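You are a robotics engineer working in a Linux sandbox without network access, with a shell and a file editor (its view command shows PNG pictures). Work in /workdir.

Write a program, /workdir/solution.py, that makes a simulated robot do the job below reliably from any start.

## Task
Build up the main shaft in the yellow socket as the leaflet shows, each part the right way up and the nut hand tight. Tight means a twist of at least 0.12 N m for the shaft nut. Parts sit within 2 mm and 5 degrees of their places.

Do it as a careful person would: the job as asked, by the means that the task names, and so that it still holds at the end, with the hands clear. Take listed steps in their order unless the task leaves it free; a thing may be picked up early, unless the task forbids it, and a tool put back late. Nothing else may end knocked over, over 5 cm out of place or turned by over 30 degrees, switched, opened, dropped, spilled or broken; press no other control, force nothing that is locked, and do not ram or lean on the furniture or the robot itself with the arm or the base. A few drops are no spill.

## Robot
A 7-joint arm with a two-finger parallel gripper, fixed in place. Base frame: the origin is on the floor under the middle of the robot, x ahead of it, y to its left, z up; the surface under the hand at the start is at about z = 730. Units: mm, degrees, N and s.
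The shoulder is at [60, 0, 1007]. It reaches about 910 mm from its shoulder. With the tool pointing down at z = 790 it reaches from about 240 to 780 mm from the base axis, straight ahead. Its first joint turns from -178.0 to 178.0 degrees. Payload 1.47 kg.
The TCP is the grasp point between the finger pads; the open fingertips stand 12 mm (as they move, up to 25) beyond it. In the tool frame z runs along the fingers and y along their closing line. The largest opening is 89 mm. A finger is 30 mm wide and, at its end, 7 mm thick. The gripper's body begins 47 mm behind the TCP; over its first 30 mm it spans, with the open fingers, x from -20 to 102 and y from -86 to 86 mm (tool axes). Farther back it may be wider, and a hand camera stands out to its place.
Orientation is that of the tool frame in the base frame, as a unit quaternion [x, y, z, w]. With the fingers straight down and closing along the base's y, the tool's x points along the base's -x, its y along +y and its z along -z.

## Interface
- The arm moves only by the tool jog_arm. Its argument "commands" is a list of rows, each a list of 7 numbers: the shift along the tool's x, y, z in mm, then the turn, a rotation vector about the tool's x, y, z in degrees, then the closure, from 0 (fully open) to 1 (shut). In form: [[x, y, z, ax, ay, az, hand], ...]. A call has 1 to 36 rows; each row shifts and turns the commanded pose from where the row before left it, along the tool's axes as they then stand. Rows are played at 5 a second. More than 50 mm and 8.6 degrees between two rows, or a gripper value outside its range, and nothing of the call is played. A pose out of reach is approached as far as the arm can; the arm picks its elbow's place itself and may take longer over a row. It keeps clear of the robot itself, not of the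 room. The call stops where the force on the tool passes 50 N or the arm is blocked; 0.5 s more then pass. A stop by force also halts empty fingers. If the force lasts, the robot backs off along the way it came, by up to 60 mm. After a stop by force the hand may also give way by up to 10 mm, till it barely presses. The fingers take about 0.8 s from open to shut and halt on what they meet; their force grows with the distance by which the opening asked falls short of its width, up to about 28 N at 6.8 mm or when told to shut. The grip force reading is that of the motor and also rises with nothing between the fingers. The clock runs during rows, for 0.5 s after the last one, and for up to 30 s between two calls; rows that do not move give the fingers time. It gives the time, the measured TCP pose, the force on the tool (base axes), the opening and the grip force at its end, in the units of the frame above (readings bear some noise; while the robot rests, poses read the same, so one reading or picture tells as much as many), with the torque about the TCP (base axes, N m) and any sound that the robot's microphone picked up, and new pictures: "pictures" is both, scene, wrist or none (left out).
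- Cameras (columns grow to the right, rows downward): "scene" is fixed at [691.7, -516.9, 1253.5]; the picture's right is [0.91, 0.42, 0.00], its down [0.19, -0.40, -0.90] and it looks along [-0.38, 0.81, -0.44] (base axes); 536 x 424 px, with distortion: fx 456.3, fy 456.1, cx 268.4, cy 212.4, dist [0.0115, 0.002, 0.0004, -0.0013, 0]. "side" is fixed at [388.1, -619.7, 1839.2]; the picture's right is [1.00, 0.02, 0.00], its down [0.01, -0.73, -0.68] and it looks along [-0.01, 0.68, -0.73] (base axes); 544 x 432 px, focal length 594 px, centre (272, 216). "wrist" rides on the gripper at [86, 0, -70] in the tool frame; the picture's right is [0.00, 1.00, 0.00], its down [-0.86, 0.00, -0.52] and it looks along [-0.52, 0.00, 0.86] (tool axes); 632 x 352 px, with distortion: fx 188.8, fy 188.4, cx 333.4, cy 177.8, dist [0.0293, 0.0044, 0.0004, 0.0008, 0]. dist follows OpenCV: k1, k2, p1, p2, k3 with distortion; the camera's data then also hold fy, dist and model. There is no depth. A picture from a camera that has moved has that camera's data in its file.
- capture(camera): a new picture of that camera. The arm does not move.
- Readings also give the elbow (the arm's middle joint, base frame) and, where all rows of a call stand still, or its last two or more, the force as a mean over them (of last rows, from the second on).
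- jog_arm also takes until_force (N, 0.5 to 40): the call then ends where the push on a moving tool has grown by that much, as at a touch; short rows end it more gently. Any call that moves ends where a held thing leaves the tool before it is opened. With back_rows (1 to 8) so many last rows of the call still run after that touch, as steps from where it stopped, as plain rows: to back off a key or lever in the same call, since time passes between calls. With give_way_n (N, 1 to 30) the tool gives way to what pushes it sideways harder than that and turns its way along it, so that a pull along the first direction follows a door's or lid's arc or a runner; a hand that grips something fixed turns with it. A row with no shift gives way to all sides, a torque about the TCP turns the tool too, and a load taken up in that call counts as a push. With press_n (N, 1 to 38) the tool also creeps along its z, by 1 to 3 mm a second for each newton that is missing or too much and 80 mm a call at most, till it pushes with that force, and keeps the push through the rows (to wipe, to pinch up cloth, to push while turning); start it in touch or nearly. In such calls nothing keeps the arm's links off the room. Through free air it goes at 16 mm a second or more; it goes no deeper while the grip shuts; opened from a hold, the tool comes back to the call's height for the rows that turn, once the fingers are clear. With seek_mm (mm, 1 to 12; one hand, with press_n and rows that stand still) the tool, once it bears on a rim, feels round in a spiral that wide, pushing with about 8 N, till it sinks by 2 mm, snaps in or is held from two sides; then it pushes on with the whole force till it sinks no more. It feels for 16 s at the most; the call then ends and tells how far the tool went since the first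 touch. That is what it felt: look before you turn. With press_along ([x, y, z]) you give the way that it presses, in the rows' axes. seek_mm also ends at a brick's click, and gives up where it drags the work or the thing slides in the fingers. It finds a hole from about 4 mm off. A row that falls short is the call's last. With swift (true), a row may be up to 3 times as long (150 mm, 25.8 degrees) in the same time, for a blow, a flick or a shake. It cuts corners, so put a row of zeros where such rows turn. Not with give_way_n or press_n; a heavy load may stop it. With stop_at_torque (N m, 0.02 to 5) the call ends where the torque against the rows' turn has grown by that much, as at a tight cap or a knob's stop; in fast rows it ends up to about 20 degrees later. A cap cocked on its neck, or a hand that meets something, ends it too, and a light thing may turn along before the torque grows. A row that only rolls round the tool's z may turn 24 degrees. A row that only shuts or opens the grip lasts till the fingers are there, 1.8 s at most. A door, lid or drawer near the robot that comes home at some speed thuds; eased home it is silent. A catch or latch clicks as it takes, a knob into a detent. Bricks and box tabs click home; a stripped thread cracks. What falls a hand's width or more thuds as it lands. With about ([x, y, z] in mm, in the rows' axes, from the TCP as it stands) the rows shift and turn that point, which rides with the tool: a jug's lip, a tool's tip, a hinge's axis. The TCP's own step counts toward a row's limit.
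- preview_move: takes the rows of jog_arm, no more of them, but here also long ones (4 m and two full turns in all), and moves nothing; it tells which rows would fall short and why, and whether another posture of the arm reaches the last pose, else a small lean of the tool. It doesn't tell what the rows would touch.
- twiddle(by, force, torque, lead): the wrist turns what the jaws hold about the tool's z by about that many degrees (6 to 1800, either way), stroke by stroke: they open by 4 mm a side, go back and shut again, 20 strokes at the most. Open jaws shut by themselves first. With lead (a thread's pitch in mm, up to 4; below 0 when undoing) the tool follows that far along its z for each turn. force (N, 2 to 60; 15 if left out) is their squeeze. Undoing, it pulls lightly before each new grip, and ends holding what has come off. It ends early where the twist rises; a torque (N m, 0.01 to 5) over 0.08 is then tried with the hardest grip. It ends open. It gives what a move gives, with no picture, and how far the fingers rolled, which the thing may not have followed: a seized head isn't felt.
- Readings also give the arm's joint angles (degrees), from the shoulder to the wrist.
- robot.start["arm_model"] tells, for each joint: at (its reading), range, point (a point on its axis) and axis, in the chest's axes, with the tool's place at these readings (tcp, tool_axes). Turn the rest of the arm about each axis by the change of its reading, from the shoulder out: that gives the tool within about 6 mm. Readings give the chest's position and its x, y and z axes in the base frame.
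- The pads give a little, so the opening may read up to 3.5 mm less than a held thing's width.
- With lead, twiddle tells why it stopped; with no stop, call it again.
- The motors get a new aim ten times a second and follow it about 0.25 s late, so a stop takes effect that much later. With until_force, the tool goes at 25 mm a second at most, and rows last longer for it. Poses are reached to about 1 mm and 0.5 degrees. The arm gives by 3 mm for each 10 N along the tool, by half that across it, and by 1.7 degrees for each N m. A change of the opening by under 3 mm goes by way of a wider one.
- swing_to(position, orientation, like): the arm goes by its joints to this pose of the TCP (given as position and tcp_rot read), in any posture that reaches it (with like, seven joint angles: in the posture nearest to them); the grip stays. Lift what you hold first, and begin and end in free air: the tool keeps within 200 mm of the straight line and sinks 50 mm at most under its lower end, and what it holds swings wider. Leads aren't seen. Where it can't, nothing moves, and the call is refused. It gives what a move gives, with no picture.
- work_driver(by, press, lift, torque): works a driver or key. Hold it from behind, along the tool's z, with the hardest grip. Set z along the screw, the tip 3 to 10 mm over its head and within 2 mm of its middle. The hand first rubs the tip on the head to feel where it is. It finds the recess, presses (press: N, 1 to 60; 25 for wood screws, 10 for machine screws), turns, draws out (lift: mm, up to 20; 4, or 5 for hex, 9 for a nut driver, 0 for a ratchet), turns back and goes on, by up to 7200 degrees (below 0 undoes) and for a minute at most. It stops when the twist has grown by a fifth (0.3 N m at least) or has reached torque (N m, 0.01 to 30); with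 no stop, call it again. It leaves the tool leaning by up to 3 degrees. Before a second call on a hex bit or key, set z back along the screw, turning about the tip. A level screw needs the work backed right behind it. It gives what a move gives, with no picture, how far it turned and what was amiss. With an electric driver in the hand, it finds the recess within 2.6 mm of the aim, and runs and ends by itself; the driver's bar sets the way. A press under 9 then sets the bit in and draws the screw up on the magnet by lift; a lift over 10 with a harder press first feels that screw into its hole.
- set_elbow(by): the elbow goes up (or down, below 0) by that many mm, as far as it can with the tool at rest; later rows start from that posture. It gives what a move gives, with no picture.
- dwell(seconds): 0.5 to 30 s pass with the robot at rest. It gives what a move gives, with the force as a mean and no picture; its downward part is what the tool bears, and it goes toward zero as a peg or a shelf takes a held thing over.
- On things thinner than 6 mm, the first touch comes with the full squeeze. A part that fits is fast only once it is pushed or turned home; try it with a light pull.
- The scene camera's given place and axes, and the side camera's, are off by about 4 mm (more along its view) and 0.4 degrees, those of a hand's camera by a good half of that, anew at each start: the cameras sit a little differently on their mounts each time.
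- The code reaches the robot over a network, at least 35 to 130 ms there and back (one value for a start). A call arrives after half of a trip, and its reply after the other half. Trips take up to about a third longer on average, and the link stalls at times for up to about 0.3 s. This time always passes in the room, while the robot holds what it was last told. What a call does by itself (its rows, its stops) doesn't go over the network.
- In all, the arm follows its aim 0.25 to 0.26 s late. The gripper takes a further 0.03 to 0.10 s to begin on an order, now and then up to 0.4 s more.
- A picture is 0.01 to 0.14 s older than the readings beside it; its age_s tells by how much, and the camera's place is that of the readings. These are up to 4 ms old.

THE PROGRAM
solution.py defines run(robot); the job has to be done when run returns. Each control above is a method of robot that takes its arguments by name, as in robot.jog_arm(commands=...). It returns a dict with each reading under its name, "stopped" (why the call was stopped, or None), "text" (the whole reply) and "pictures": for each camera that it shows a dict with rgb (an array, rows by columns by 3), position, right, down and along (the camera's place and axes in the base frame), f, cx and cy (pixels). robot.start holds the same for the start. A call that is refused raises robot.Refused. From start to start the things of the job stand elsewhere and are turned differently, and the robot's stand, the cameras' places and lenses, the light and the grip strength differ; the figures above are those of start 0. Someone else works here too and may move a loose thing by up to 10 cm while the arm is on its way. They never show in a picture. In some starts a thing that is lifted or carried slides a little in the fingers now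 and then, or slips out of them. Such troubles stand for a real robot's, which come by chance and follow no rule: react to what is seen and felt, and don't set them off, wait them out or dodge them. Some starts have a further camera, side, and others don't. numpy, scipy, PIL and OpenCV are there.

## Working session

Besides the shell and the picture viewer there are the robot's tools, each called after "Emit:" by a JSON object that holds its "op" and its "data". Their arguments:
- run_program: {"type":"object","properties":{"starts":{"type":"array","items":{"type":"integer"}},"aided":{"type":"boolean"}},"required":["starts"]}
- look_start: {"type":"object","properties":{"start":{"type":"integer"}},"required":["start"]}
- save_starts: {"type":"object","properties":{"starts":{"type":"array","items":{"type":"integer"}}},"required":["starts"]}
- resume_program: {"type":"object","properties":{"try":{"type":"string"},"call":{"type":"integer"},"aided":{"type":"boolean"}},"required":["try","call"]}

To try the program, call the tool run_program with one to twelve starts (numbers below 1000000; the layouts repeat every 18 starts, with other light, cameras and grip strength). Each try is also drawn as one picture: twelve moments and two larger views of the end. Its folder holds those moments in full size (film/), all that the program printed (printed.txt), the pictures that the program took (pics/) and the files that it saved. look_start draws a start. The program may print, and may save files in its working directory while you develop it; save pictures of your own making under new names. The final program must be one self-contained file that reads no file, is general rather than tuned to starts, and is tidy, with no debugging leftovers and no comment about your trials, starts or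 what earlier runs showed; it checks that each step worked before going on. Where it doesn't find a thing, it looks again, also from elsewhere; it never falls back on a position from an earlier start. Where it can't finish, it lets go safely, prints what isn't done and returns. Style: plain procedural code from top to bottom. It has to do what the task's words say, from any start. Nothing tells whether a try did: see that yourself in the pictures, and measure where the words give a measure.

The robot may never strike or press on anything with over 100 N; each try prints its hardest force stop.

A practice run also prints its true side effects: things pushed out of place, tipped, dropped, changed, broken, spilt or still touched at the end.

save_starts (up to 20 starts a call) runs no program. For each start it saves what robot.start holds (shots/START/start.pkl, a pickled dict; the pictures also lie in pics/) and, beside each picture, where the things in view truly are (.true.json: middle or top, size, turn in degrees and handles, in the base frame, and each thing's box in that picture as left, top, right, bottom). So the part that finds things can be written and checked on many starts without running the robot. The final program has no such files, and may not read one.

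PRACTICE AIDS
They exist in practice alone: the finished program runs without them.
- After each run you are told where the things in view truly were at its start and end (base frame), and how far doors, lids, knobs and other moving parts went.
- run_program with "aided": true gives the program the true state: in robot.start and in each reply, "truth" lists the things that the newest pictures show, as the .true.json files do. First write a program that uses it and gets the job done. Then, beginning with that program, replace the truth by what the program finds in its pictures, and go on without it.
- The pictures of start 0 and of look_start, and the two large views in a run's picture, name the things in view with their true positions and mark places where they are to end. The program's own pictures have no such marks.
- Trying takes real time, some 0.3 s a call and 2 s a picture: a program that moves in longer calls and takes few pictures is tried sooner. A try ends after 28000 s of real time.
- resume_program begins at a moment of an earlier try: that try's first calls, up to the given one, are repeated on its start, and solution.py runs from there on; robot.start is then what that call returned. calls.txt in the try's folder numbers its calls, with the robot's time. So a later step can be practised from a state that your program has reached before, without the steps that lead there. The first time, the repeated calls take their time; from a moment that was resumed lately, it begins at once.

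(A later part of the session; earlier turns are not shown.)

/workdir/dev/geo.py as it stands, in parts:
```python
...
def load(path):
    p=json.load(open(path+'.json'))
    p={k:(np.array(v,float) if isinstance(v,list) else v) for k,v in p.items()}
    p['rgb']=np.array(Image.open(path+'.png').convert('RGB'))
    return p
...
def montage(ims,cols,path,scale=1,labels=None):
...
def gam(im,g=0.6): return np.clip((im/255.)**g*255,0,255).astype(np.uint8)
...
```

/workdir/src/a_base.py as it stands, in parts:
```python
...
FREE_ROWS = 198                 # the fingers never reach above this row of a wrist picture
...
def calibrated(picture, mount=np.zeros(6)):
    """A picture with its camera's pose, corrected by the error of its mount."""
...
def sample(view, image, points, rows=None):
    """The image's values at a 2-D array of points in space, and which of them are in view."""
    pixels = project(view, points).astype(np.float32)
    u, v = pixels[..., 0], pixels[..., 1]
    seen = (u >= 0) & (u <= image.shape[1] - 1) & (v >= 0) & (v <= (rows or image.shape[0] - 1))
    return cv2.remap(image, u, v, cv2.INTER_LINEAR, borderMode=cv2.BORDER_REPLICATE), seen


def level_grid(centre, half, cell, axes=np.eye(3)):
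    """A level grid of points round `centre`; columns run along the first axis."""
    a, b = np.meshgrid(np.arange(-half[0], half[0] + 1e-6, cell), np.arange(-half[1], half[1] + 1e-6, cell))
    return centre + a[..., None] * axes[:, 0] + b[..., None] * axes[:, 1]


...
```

```bash
cd /workdir && ls && cat src/a_base.py && cat solution.py
```

```text
dev
pics
runs
shots
solution.py
src
start0
"""Build up the main shaft in the yellow socket, in the order of the leaflet."""
from types import SimpleNamespace

import cv2
import numpy as np
from scipy import ndimage
from scipy.optimize import least_squares, minimize
from scipy.spatial.transform import Rotation

# Lengths are in mm and angles in degrees. Heights count from the bench top.
BENCH_GUESS = 730.0
SHAFT_TOP = 184.0
PLATE = (55.0, 50.0)            # half length and half depth of the yellow plate
PLATE_TOP = 8.0
SCREWS = np.array([[44.0, 39.0], [44.0, -39.0], [-44.0, 39.0], [-44.0, -39.0]])
SCREW_HEIGHT = 9.0
OVER_SHAFT = SHAFT_TOP + 45.0   # a TCP height at which hand and part clear the shaft
OVER_ALL = 310.0                # and one at which they clear the leaflet too
FULL_GAP = 88.8
PALM = 47.0
CAMERA = np.array([86.0, 0.0, -70.0])
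FREE_ROWS = 198                 # the fingers never reach above this row of a wrist picture
WRIST_RANGE = 160.0
UP = np.array([0.0, 0.0, 1.0])


class GiveUp(Exception):
    """The job cannot be finished."""


# ---------------------------------------------------------------- moving the arm

def turn(axis, angle):
    return Rotation.from_euler(axis, angle, degrees=True).as_matrix()


def wrap(angle):
    return (angle + 180.0) % 360.0 - 180.0


def hand_axes(heading, lean=0.0):
    """Fingers down, the camera looking along `heading`; `lean` points the fingers that way."""
    return turn('z', heading) @ turn('y', 180.0 - lean)


def heading_of(axes):
    return np.degrees(np.arctan2(-axes[0, 1], axes[1, 1]))


def bearing(st, point):
    return np.degrees(np.arctan2(point[1] - st.shoulder[1], point[0] - st.shoulder[0]))


def fingertip(gap):
    """How far the fingertips stand beyond the TCP: the fingers swing on 55 mm links."""
    return np.sqrt(55.0 ** 2 - (gap / 2 - 9.0) ** 2) - 30.0


def at_height(st, point, height):
    return np.array([point[0], point[1], st.bench + height])


def take_readings(st, reply, restart=False):
    """Keep the readings, and keep our copy of the commanded pose in step with them."""
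    st.reply = reply
    st.pos = np.array(reply['position'], float)
    st.axes = Rotation.from_quat(reply['tcp_rot']).as_matrix()
    st.gap = reply['finger_gap']
    if restart:
        st.aim, st.aim_axes = st.pos.copy(), st.axes
        return
    twist = Rotation.from_matrix(st.axes @ st.aim_axes.T).as_rotvec()
    astray = np.linalg.norm(st.pos - st.aim) > 8.0 or np.linalg.norm(twist) > 0.06
    share = 1.0 if astray or reply['stopped'] else 0.2
    st.aim = st.aim + share * (st.pos - st.aim)
    st.aim_axes = Rotation.from_rotvec(share * twist).as_matrix() @ st.aim_axes


def play(st, rows, end=None, **options):
    """Play rows; True if they all ran. `end` is the pose that they lead to."""
    for first in range(0, len(rows), 36):
        last = first + 36 >= len(rows)
        chosen = options if last else {k: v for k, v in options.items() if k != 'pictures'}
        reply = st.robot.jog_arm(commands=rows[first:first + 36], **chosen)
        if reply['stopped']:
            break
    if end is not None:
        st.aim, st.aim_axes = end
    take_readings(st, reply)
    return not reply['stopped']


def move(st, poses, step=45.0, rest=0, **options):
    """Go through (position, axes) poses in straight lines; True if the hand got to the last."""
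    pos, axes, rows = st.aim, st.aim_axes, []
    for goal, goal_axes in poses:
        goal = np.asarray(goal, float)
        twist = Rotation.from_matrix(axes.T @ goal_axes).as_rotvec(degrees=True)
        count = int(np.ceil(max(np.linalg.norm(goal - pos) / step, np.linalg.norm(twist) / 8.4, 0.5)))
        for _ in range(count):
            rows.append([*(axes.T @ (goal - pos) / count).tolist(), *(twist / count).tolist(), st.closure])
            axes = axes @ Rotation.from_rotvec(twist / count, degrees=True).as_matrix()
        pos = goal
    rows += [[0.0] * 6 + [st.closure]] * rest
    return play(st, rows, (pos, axes), **options) and np.linalg.norm(st.pos - pos) < 8.0


def shift(st, by, **options):
    return move(st, [(st.aim + by, st.aim_axes)], **options)


def set_gap(st, gap):
    """Choose the opening for the rows to come."""
    st.closure = float(np.clip(1.0 - gap / FULL_GAP, 0.0, 1.0))


def work_fingers(st, gap, **options):
    set_gap(st, gap)
    return play(st, [[0.0] * 6 + [st.closure]] * 2, **options)


def wrist_angle(st, point, heading):
    """The angle that the last joint will have with the hand over `point` at this heading."""
    carried = wrap(bearing(st, point) - bearing(st, st.aim))
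    return wrap(st.reply['joint angles'][6] + carried - heading + heading_of(st.aim_axes))


def way_to(st, point, heading, lean=0.0):
    """Poses that lead level to `point`, rolling the way round that the last joint allows."""
    start, start_heading = st.aim, heading_of(st.aim_axes)
    start_lean = np.degrees(np.arcsin(st.aim_axes[2, 0] * -1.0))
    carried = wrap(bearing(st, point) - bearing(st, start))
    roll = st.reply['joint angles'][6] + carried - wrist_angle(st, point, heading)
    shares = np.linspace(0.0, 1.0, int(abs(roll) // 100) + 2)[1:]
    return [(start + s * (point - start),
             hand_axes(start_heading + s * roll, start_lean + s * (lean - start_lean))) for s in shares]


# ---------------------------------------------------------------- pictures

def calibrated(picture, mount=np.zeros(6)):
    """A picture with its camera's pose, corrected by the error of its mount."""
    left, _, right = np.linalg.svd([picture['right'], picture['down'], picture['along']])
    axes = left @ right
    return SimpleNamespace(
        raw=picture, rgb=np.asarray(picture['rgb'], np.float32),
        pos=np.asarray(picture['position']) + mount[:3] @ axes,
        axes=Rotation.from_rotvec(mount[3:], degrees=True).as_matrix().T @ axes,
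        focal=np.array([picture['f'], picture.get('fy', picture['f'])]),
        centre=np.array([picture['cx'], picture['cy']]),
        dist=np.asarray(picture.get('dist', np.zeros(5))))


def wrist_view(st, fresh=False):
    """The wrist picture of the last reply, or a new one."""
    pictures = {} if fresh else st.reply.get('pictures', {})
    if 'wrist' not in pictures:
        pictures = st.robot.capture(camera='wrist')['pictures']
    return calibrated(pictures['wrist'], st.mount)


def project(view, points):
    seen = (points - view.pos) @ view.axes.T
    depth = np.maximum(seen[..., 2], 1e-3)
    x, y = np.clip(seen[..., 0] / depth, -4, 4), np.clip(seen[..., 1] / depth, -4, 4)
    k1, k2, p1, p2, k3 = view.dist
    r2 = x * x + y * y
    radial = 1 + r2 * (k1 + r2 * (k2 + r2 * k3))
    bent = np.stack([x * radial + 2 * p1 * x * y + p2 * (r2 + 2 * x * x),
                     y * radial + 2 * p2 * x * y + p1 * (r2 + 2 * y * y)], -1)
    return bent * view.focal + view.centre


def sample(view, image, points, rows=None):
    """The image's values at a 2-D array of points in space, and which of them are in view."""
    pixels = project(view, points).astype(np.float32)
    u, v = pixels[..., 0], pixels[..., 1]
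    seen = (u >= 0) & (u <= image.shape[1] - 1) & (v >= 0) & (v <= (rows or image.shape[0] - 1))
    return cv2.remap(image, u, v, cv2.INTER_LINEAR, borderMode=cv2.BORDER_REPLICATE), seen


def level_grid(centre, half, cell, axes=np.eye(3)):
    """A level grid of points round `centre`; columns run along the first axis."""
    a, b = np.meshgrid(np.arange(-half[0], half[0] + 1e-6, cell), np.arange(-half[1], half[1] + 1e-6, cell))
    return centre + a[..., None] * axes[:, 0] + b[..., None] * axes[:, 1]


def tint(rgb):
    """Log ratios of blue to red and of blue to green, which shadows hardly change."""
    logs = np.log(rgb + 8.0)
    return logs[..., 2:] - logs[..., :2]


def disc(radius):
    return cv2.getStructuringElement(cv2.MORPH_ELLIPSE, (2 * radius + 1, 2 * radius + 1))


# ---------------------------------------------------------------- the socket and the camera's mount

def find_plate(view, centre, half, cell, angles):
    """The best match for a yellow plate on a blue mat: (score, centre, direction of its long side)."""
    def mean_over(image, grow):
        size = tuple(int((side + grow) / cell) * 2 + 1 for side in PLATE)
        return cv2.blur(image, size), size[0] * size[1]

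    colour = cv2.GaussianBlur(tint(view.rgb), (0, 0), 0.7)
    yellow = (colour[..., 1] < -0.28) & (colour[..., 0] < colour[..., 1] + 0.15) & (colour[..., 0] > colour[..., 1] - 0.55)
    blue = (colour > 0.02).all(-1)
    marks = np.dstack([yellow, blue]).astype(np.float32)
    best = (-1.0, centre, 0.0)
    for angle in angles:
        grid = level_grid(centre, (half, half), cell, turn('z', angle))
        values, seen = sample(view, marks, grid)
        (inside, _), (near, near_area), (wide, wide_area) = (mean_over(values * seen[..., None], g) for g in (0, 4, 20))
        around = (wide * wide_area - near * near_area) / (wide_area - near_area)
        score = (inside[..., 0] - around[..., 0]) * np.minimum(around[..., 1] * 2.0, 1.0)
        peak = np.unravel_index(score.argmax(), score.shape)
        if score[peak] > best[0]:
            best = (score[peak], grid[peak], angle)
    return best


def spot_socket(st):
    """Roughly find the socket: in the first pictures, else from higher up with the wrist camera."""
    centre = at_height(st, (350.0, 0.0), PLATE_TOP)
    pictures = list(st.robot.start['pictures'].values())
    for direction in (None, 45.0, 0.0, -45.0, 85.0):
        if direction is not None:
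            point = at_height(st, st.shoulder + turn('z', direction)[:, 0] * 340.0, 400.0)
            move(st, way_to(st, point, direction - 180.0), rest=1, pictures='both')
            pictures = list(st.reply['pictures'].values())
        found = [find_plate(calibrated(p), centre, 700, 4.0, range(0, 90, 15)) for p in pictures]
        score, place, _ = max(found, key=lambda f: f[0])
        if score > 0.35:
            return place
    raise GiveUp('the yellow socket was not found')


def find_screws(view, centre, angle):
    """The pixels of those of the plate's screws that show with yellow all round them."""
    found = {}
    for k, screw in enumerate(SCREWS):
        spot = centre + turn('z', angle) @ [*screw, 0.0]
        for reach in (9.0, 7.5, 6.5, 6.5):
            grid = level_grid(spot, (9, 9), 0.25)
            rgb, seen = sample(view, view.rgb, grid)
            yellow = rgb[..., :2].mean(-1) - rgb[..., 2]
            away = np.linalg.norm(grid - spot, axis=-1)
            plain = max(np.percentile(yellow, 70), 1.0)
            weight = np.clip(0.8 - yellow / plain, 0.0, 0.6) * (away < reach) * (yellow > -0.25 * plain) + 1e-9
            spot = (grid * weight[..., None]).sum((0, 1)) / weight.sum()
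        rim = yellow[(away > 6.3) & (away < 7.3)]
        if seen.all() and rim.min() > 0.5 * plain and yellow[away < 2.5].mean() < 0.5 * plain:
            found[k] = project(view, spot)
    return found


def fit_mount(st, sightings, centre, angle, height_known):
    """Fit the camera's mount and the plate's pose to the screws seen; gives the misfit in pixels."""
    def misfit(x):
        screws = x[6:9] + np.c_[SCREWS, np.zeros(4)] @ turn('z', x[9]).T
        out = [x[:3] * 0.03, x[3:6] * 0.1, [(x[8] - centre[2]) * (10.0 if height_known else 0.001)]]
        for picture, pixels in sightings:
            view = calibrated(picture, x[:6])
            out += [project(view, screws[k]) - pixel for k, pixel in pixels.items()]
        return np.concatenate(out)

    fit = least_squares(misfit, np.r_[st.mount, centre, angle], loss='soft_l1', f_scale=0.3)
    st.mount = fit.x[:6]
    return fit.x[6:9], fit.x[9], np.median(abs(fit.fun[7:]))


def measure_socket(st, rough):
    """See the plate from all sides and touch the shaft's tip: this gives the socket's place,
    the bench's height and the error of the wrist camera's mount."""
    set_gap(st, FULL_GAP)
    back = bearing(st, rough) - 180.0
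    nearest = np.clip(wrist_angle(st, rough, heading_of(st.aim_axes)), -140.0, 140.0)
    side = 1.0 if nearest > 0 else -1.0
    rise = [(at_height(st, st.aim, max(OVER_ALL, st.aim[2] - st.bench)), st.aim_axes)]
    move(st, rise + way_to(st, at_height(st, rough, OVER_ALL), back - nearest))
    take_readings(st, st.robot.set_elbow(by=300.0))
    centre, angle, sightings = at_height(st, rough, SCREW_HEIGHT), None, []
    for roll, height, aside in ((140, OVER_ALL, 0), (140, OVER_SHAFT, 0), (50, OVER_SHAFT, 0), (0, OVER_SHAFT, 70),
                                (-50, OVER_SHAFT, 0), (-140, OVER_SHAFT, 0), (-140, OVER_SHAFT, -60)):
        heading = back - side * roll
        point = at_height(st, centre - aside * hand_axes(heading)[:, 0], height)
        move(st, way_to(st, point, heading), rest=1, pictures='wrist')
        view = wrist_view(st)
        if len(sightings) < 2:
            _, centre, angle = find_plate(view, centre, 140, 1.0, np.arange(0, 180, 3.0))
        pixels = find_screws(view, centre, angle)
        if len(pixels) >= 2:
            sightings.append((view.raw, pixels))
            centre, angle, _ = fit_mount(st, sightings, centre, angle, False)
            st.bench = centre[2] - SCREW_HEIGHT
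    if len(sightings) < 4:
        raise GiveUp('the socket could not be measured')

    set_gap(st, 0.0)
    over = at_height(st, centre, SHAFT_TOP + fingertip(0.0) + 14.0)
    move(st, [(at_height(st, centre, OVER_SHAFT + 5.0), st.aim_axes), (over, st.aim_axes)], rest=4)
    if shift(st, -28.0 * UP, step=2.0, until_force=3.0):
        raise GiveUp('no shaft was felt in the socket')
    st.bench = st.pos[2] - fingertip(0.0) - SHAFT_TOP
    shift(st, 22.0 * UP)
    centre, angle, misfit = fit_mount(st, sightings, at_height(st, centre, SCREW_HEIGHT), angle, True)
    if misfit > 0.5:
        raise GiveUp('the wrist camera could not be calibrated')
    st.socket = at_height(st, centre, 0.0)
    st.frame = turn('z', angle)                  # x to the right along the bench, y away from the robot
    if st.frame[:, 1] @ (st.socket - st.shoulder) < 0:
        st.frame = turn('z', angle + 180.0)


def begin(robot):
    st = SimpleNamespace(robot=robot, bench=BENCH_GUESS, mount=np.zeros(6), closure=0.0,
                         shoulder=np.array(robot.start['arm_model']['point'][0]) + robot.start['chest position'])
    take_readings(st, robot.start, restart=True)
    return st
import sys; sys.path.insert(0,'/workdir/src')
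from a_base import *
import pickle,time
def run(robot):
    st=begin(robot)
    rough=spot_socket(st)
    measure_socket(st,rough)
    print('rough',rough.round(0),'socket',st.socket.round(1),'frame',np.degrees(np.arctan2(st.frame[1,1],st.frame[0,1])).round(1),'mount',st.mount.round(2),'q',st.reply['joint angles'],'t',st.reply['clock'],time.process_time())
    set_gap(st,FULL_GAP)
    hd=np.degrees(np.arctan2(-st.frame[1,1],-st.frame[0,1]))
    views=[]
    for u,v in ((-90,150),(-270,170),(-270,-20),(-90,-20),(90,-20),(270,-20),(270,170),(90,150)):
        p=at_height(st,st.socket+st.frame@[u,v-86,0],OVER_SHAFT+10)
        ok=move(st,way_to(st,p,hd),rest=1,pictures='wrist')
        if not ok: print('short',u,v,st.reply['text'])
        views.append(wrist_view(st).raw)
    print(st.reply['joint angles'])
    pickle.dump(dict(views=views,socket=st.socket,frame=st.frame,mount=st.mount,bench=st.bench),open('survey.pkl','wb'))
```

```bash
cd /workdir && cat dev/geo.py dev/t5.py dev/show.sh; ls runs; ls dev
```

```text
import numpy as np, cv2, json, pickle
from PIL import Image
def load(path):
    p=json.load(open(path+'.json'))
    p={k:(np.array(v,float) if isinstance(v,list) else v) for k,v in p.items()}
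    p['rgb']=np.array(Image.open(path+'.png').convert('RGB'))
    return p
def KD(p):
    K=np.array([[p['f'],0,p['cx']],[0,p.get('fy',p['f']),p['cy']],[0,0,1.]])
    return K,np.array(p.get('dist',np.zeros(5)),float)
def Rc(p):
    R=np.array([p['right'],p['down'],p['along']],float)
    u,s,vt=np.linalg.svd(R); return u@vt
def proj(p,X):
    X=np.asarray(X,float); c=(X-p['position'])@Rc(p).T
    x=c[...,0]/c[...,2]; y=c[...,1]/c[...,2]
    K,d=KD(p); r2=x*x+y*y; k=1+d[0]*r2+d[1]*r2*r2+d[4]*r2**3
    xd=x*k+2*d[2]*x*y+d[3]*(r2+2*x*x); yd=y*k+d[2]*(r2+2*y*y)+2*d[3]*x*y
    return np.stack([K[0,0]*xd+K[0,2],K[1,1]*yd+K[1,2]],-1)
def ray(p,uv):
    K,d=KD(p); uv=np.asarray(uv,float)
    n=cv2.undistortPointsIter(uv.reshape(-1,1,2),K,d,None,None,(3,30,1e-9)).reshape(-1,2)
    v=np.c_[n,np.ones(len(n))]@Rc(p); v/=np.linalg.norm(v,axis=1)[:,None]
    return v.reshape(uv.shape[:-1]+(3,))
def onz(p,uv,z):
    v=ray(p,uv); return p['position']+v*((z-p['position'][2])/v[...,2])[...,None]
def tri(obs):
    A=np.zeros((3,3));b=np.zeros(3)
    for p,uv in obs:
        v=ray(p,uv);M=np.eye(3)-np.outer(v,v);A+=M;b+=M@p['position']
    X=np.linalg.solve(A,b)
    return X,[np.round(proj(p,X)-uv,1) for p,uv in obs]
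def montage(ims,cols,path,scale=1,labels=None):
    ims=[cv2.resize(i,None,fx=scale,fy=scale,interpolation=cv2.INTER_CUBIC) if scale!=1 else i.copy() for i in ims]
    h=max(i.shape[0] for i in ims);w=max(i.shape[1] for i in ims)
    M=np.zeros((h*((len(ims)+cols-1)//cols),w*cols,3),np.uint8)
    for k,i in enumerate(ims):
        i=np.ascontiguousarray(i)
        if labels: cv2.putText(i,str(labels[k]),(3,14),0,0.5,(255,255,0),1)
        M[k//cols*h:k//cols*h+i.shape[0],k%cols*w:k%cols*w+i.shape[1]]=i
    Image.fromarray(M).save(path)
from scipy.spatial.transform import Rotation as Rot
H0=np.array([-0.987,-2.185,3.071,-0.128,0.308,0.123])
def corr(p,h=H0,dz=0):
    q=dict(p);R=Rc(p); q['position']=p['position']+(h[:3]+dz*np.array([0,-0.5168,0.8561]))@R
    R2=Rot.from_rotvec(h[3:6],degrees=True).as_matrix().T@R
    q['right'],q['down'],q['along']=R2; return q
def samp(p,W,interp=cv2.INTER_CUBIC):
    uv=proj(p,W).astype(np.float32); return cv2.remap(p['rgb'],uv[...,0],uv[...,1],interp)
def gam(im,g=0.6): return np.clip((im/255.)**g*255,0,255).astype(np.uint8)
def elev(p,c,z0,z1,w=35,s=5,grid=10):
    d=np.array([c[0],c[1],0])-p['position']; d[2]=0; d/=np.linalg.norm(d); e=np.array([d[1],-d[0],0])
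    U,Z=np.meshgrid(np.arange(-w,w,1/s),np.arange(z1,z0,-1/s))
    im=gam(samp(p,np.array([c[0],c[1],0])+U[...,None]*e+Z[...,None]*np.array([0,0,1.])))
    for z in range(int(z0//grid+1)*grid,int(z1),grid):
        v=int((z1-z)*s); im[v,::5]=(255,0,0); cv2.putText(im,str(z),(0,v),0,0.4,(255,255,0),1)
    for u in range(-30,31,10):
        if abs(u)<w: im[::5,int((u+w)*s)]=(255,0,0)
    return im
from geo import *
from scipy.optimize import minimize
import glob
fs=sorted(glob.glob('../runs/006_start0/pics/*wrist.png'))[1:]
V=[corr(load(f[:-4])) for f in fs]
L=[('n2',94,507,754,14),('sleeve',144,453,748,28),('g4',212,374,754,20),('g12',231,239,743,22),('taper',310,421,745,16),('r1',238,600,750,26),('r2',299,537,750,26),('cu',359,478,748,20),
       ('spacer',352,228,738,16),('g10',354,145,754,24),('hub',477,259,744,22),('w',538,299,748,15),('nut',543,172,742,9),('g13',611,33,743,18)]
th=np.linspace(0,2*np.pi,90,endpoint=False)
def pol(p,c,rs):
    W=np.stack([c[0]+rs[:,None]*np.cos(th),c[1]+rs[:,None]*np.sin(th),c[2]+0*rs[:,None]*th],-1)
    uv=proj(p,W).astype(np.float32); return cv2.remap(p['f32'],uv[...,0],uv[...,1],cv2.INTER_LINEAR)
for p in V: p['f32']=np.log(p['rgb'].astype(np.float32)+15)
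ims=[];ims2=[];lab=[]
for i,(n,x,y,z,R) in enumerate(L):
    vs=V[2*i:2*i+2]
    rs=np.arange(5,R+1.5,0.4)
    def sc(c): 
        return -sum((np.abs(np.diff(pol(p,c,rs),axis=0)).sum(-1).clip(0,0.5).mean(1)**3).sum() for p in vs)
    best=min(((sc((x+a,y+b,z+dz)),(x+a,y+b,z+dz)) for a in range(-12,13) for b in range(-14,9) for dz in (-3,0,3)))
    c=minimize(sc,best[1],method='Nelder-Mead',options=dict(initial_simplex=np.array(best[1])+np.r_[np.zeros((1,3)),np.eye(3)])).x
    rs=np.arange(4,32,0.25); g=sum(np.abs(np.diff(pol(p,c,rs),axis=0)).sum(-1).clip(0,0.5).mean(1) for p in vs)
    pk=[(float(2*rs[k]+.25),round(float(g[k]),2)) for k in range(1,len(g)-1) if g[k]>g[k-1] and g[k]>=g[k+1] and g[k]>0.3]
    print(n,c.round(1),pk)
    g=np.arange(-32,32,0.2);X,Y=np.meshgrid(g,g)
    im=gam(samp(vs[0],np.stack([c[0]+X,c[1]-Y,c[2]+0*X],-1)),0.7)
    for r in (10,20): cv2.circle(im,(160,160),r*5,(255,0,0),1)
    ims.append(im);lab.append(n)
montage(ims,5,'../pics/a.png',labels=lab)
sed -e 's/ q \[.*//' -e 's/stopped in row \([0-9]*\): \(.\{30\}\).*/STOP \2/' -e 's/err \[[^]]*\] \[[^]]*\]//' $1/printed.txt | cut -c1-170
001_start0
003_start0
004_start0
005_start0
006_start0
007_start0
008_start0
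009_start0
010_start0
011_start0
012_start0
013_start0
013_start1
013_start12
013_start2
013_start3
013_start4
013_start5
013_start6
014_start10
014_start11
014_start2
014_start3
014_start4
014_start5
014_start6
014_start7
014_start8
014_start9
015_start13
015_start14
015_start15
015_start16
015_start17
__pycache__
exp.py
geo.py
mot.py
show.sh
t1.py
t2.py
t3.py
t4.py
t5.py
t6.py
```

```bash
cd /workdir && cat > dev/sv.py <<'EOF'
import sys; sys.path.insert(0,'/workdir/src'); sys.path.insert(0,'/workdir/dev')
from a_base import *
import pickle,glob
from PIL import Image
from geo import montage,gam
def loadsv(s):
    f=sorted(glob.glob(f'/workdir/runs/01[345]_start{s}/survey.pkl'))[-1]
    d=pickle.load(open(f,'rb'))
    st=SimpleNamespace(**d); st.views=[calibrated(p,st.mount) for p in d['views']]
    return st
def ortho(st,h=10,cell=1.0):
    grid=level_grid(st.socket+st.frame@[20,60,h],(450,260),cell,st.frame)[::-1]
    out=np.zeros(grid.shape);best=np.full(grid.shape[:2],1e9)
    for v in st.views:
        im,seen=sample(v,v.rgb,grid,FREE_ROWS)
        d=np.linalg.norm((grid-v.pos)[...,:2],axis=-1)+1e9*~seen
        m=d<best; out[m]=im[m]; best[m]=d[m]
    return out.astype(np.uint8)
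if __name__=='__main__':
    for k in range(3):
        montage([gam(ortho(loadsv(s)),0.75) for s in range(6*k,6*k+6)],2,f'/workdir/pics/o{k}.png',labels=list(range(6*k,6*k+6)))
EOF
python3 dev/sv.py
```

```text
(no output)
```

View /workdir/pics/o0.png

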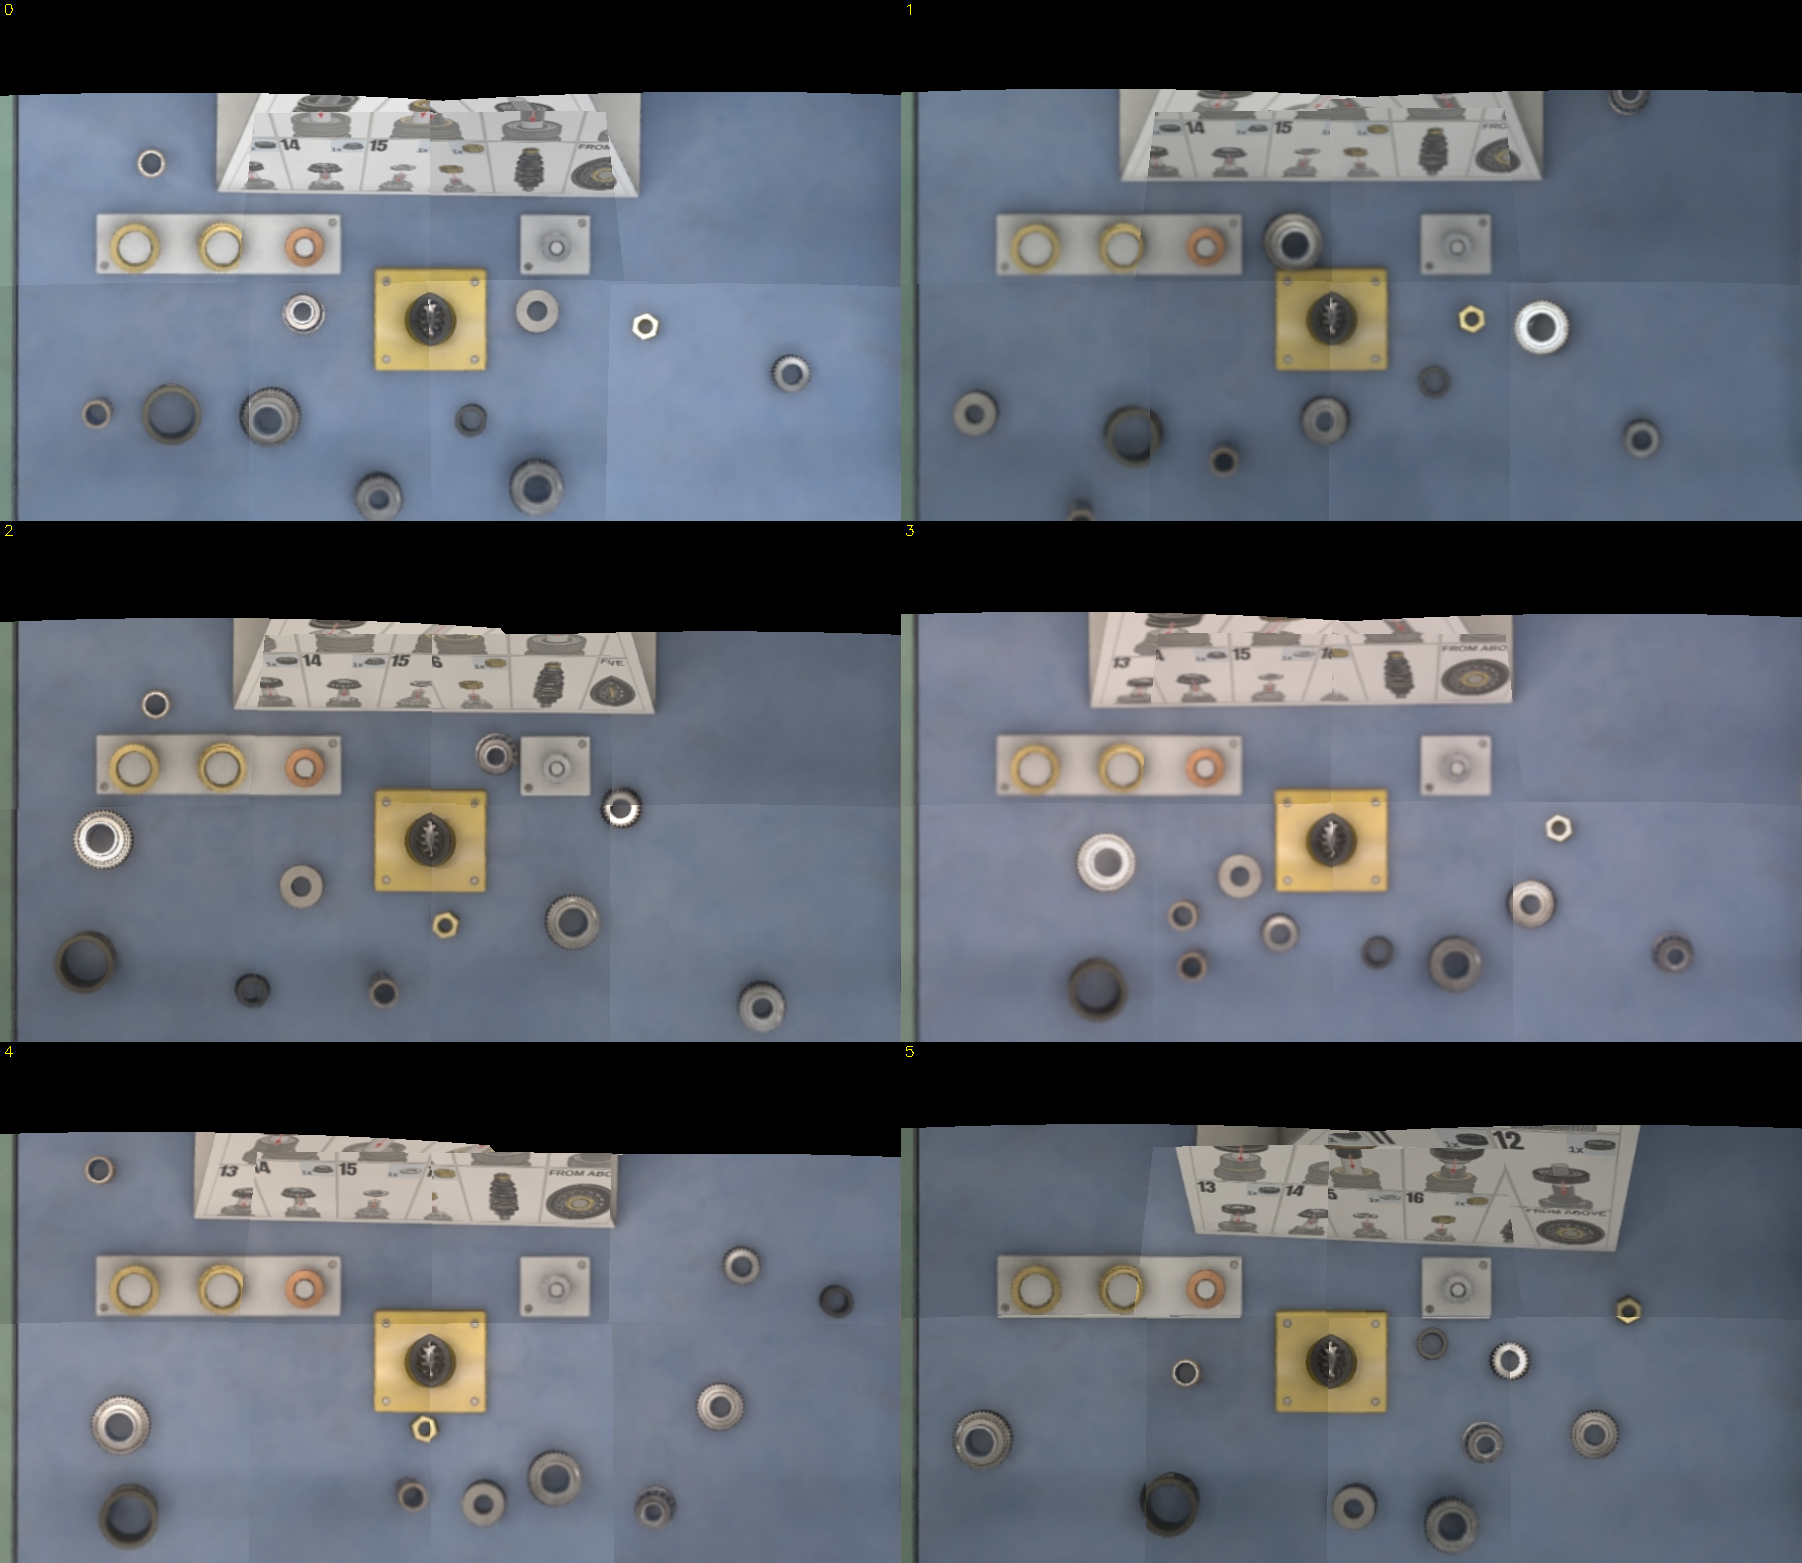

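```bash
cd /workdir && sed -i 's/\[20,60,h\],(450,260)/[20,-30,h],(470,270)/' dev/sv.py && python3 dev/sv.py
```

```text
(no output)
```

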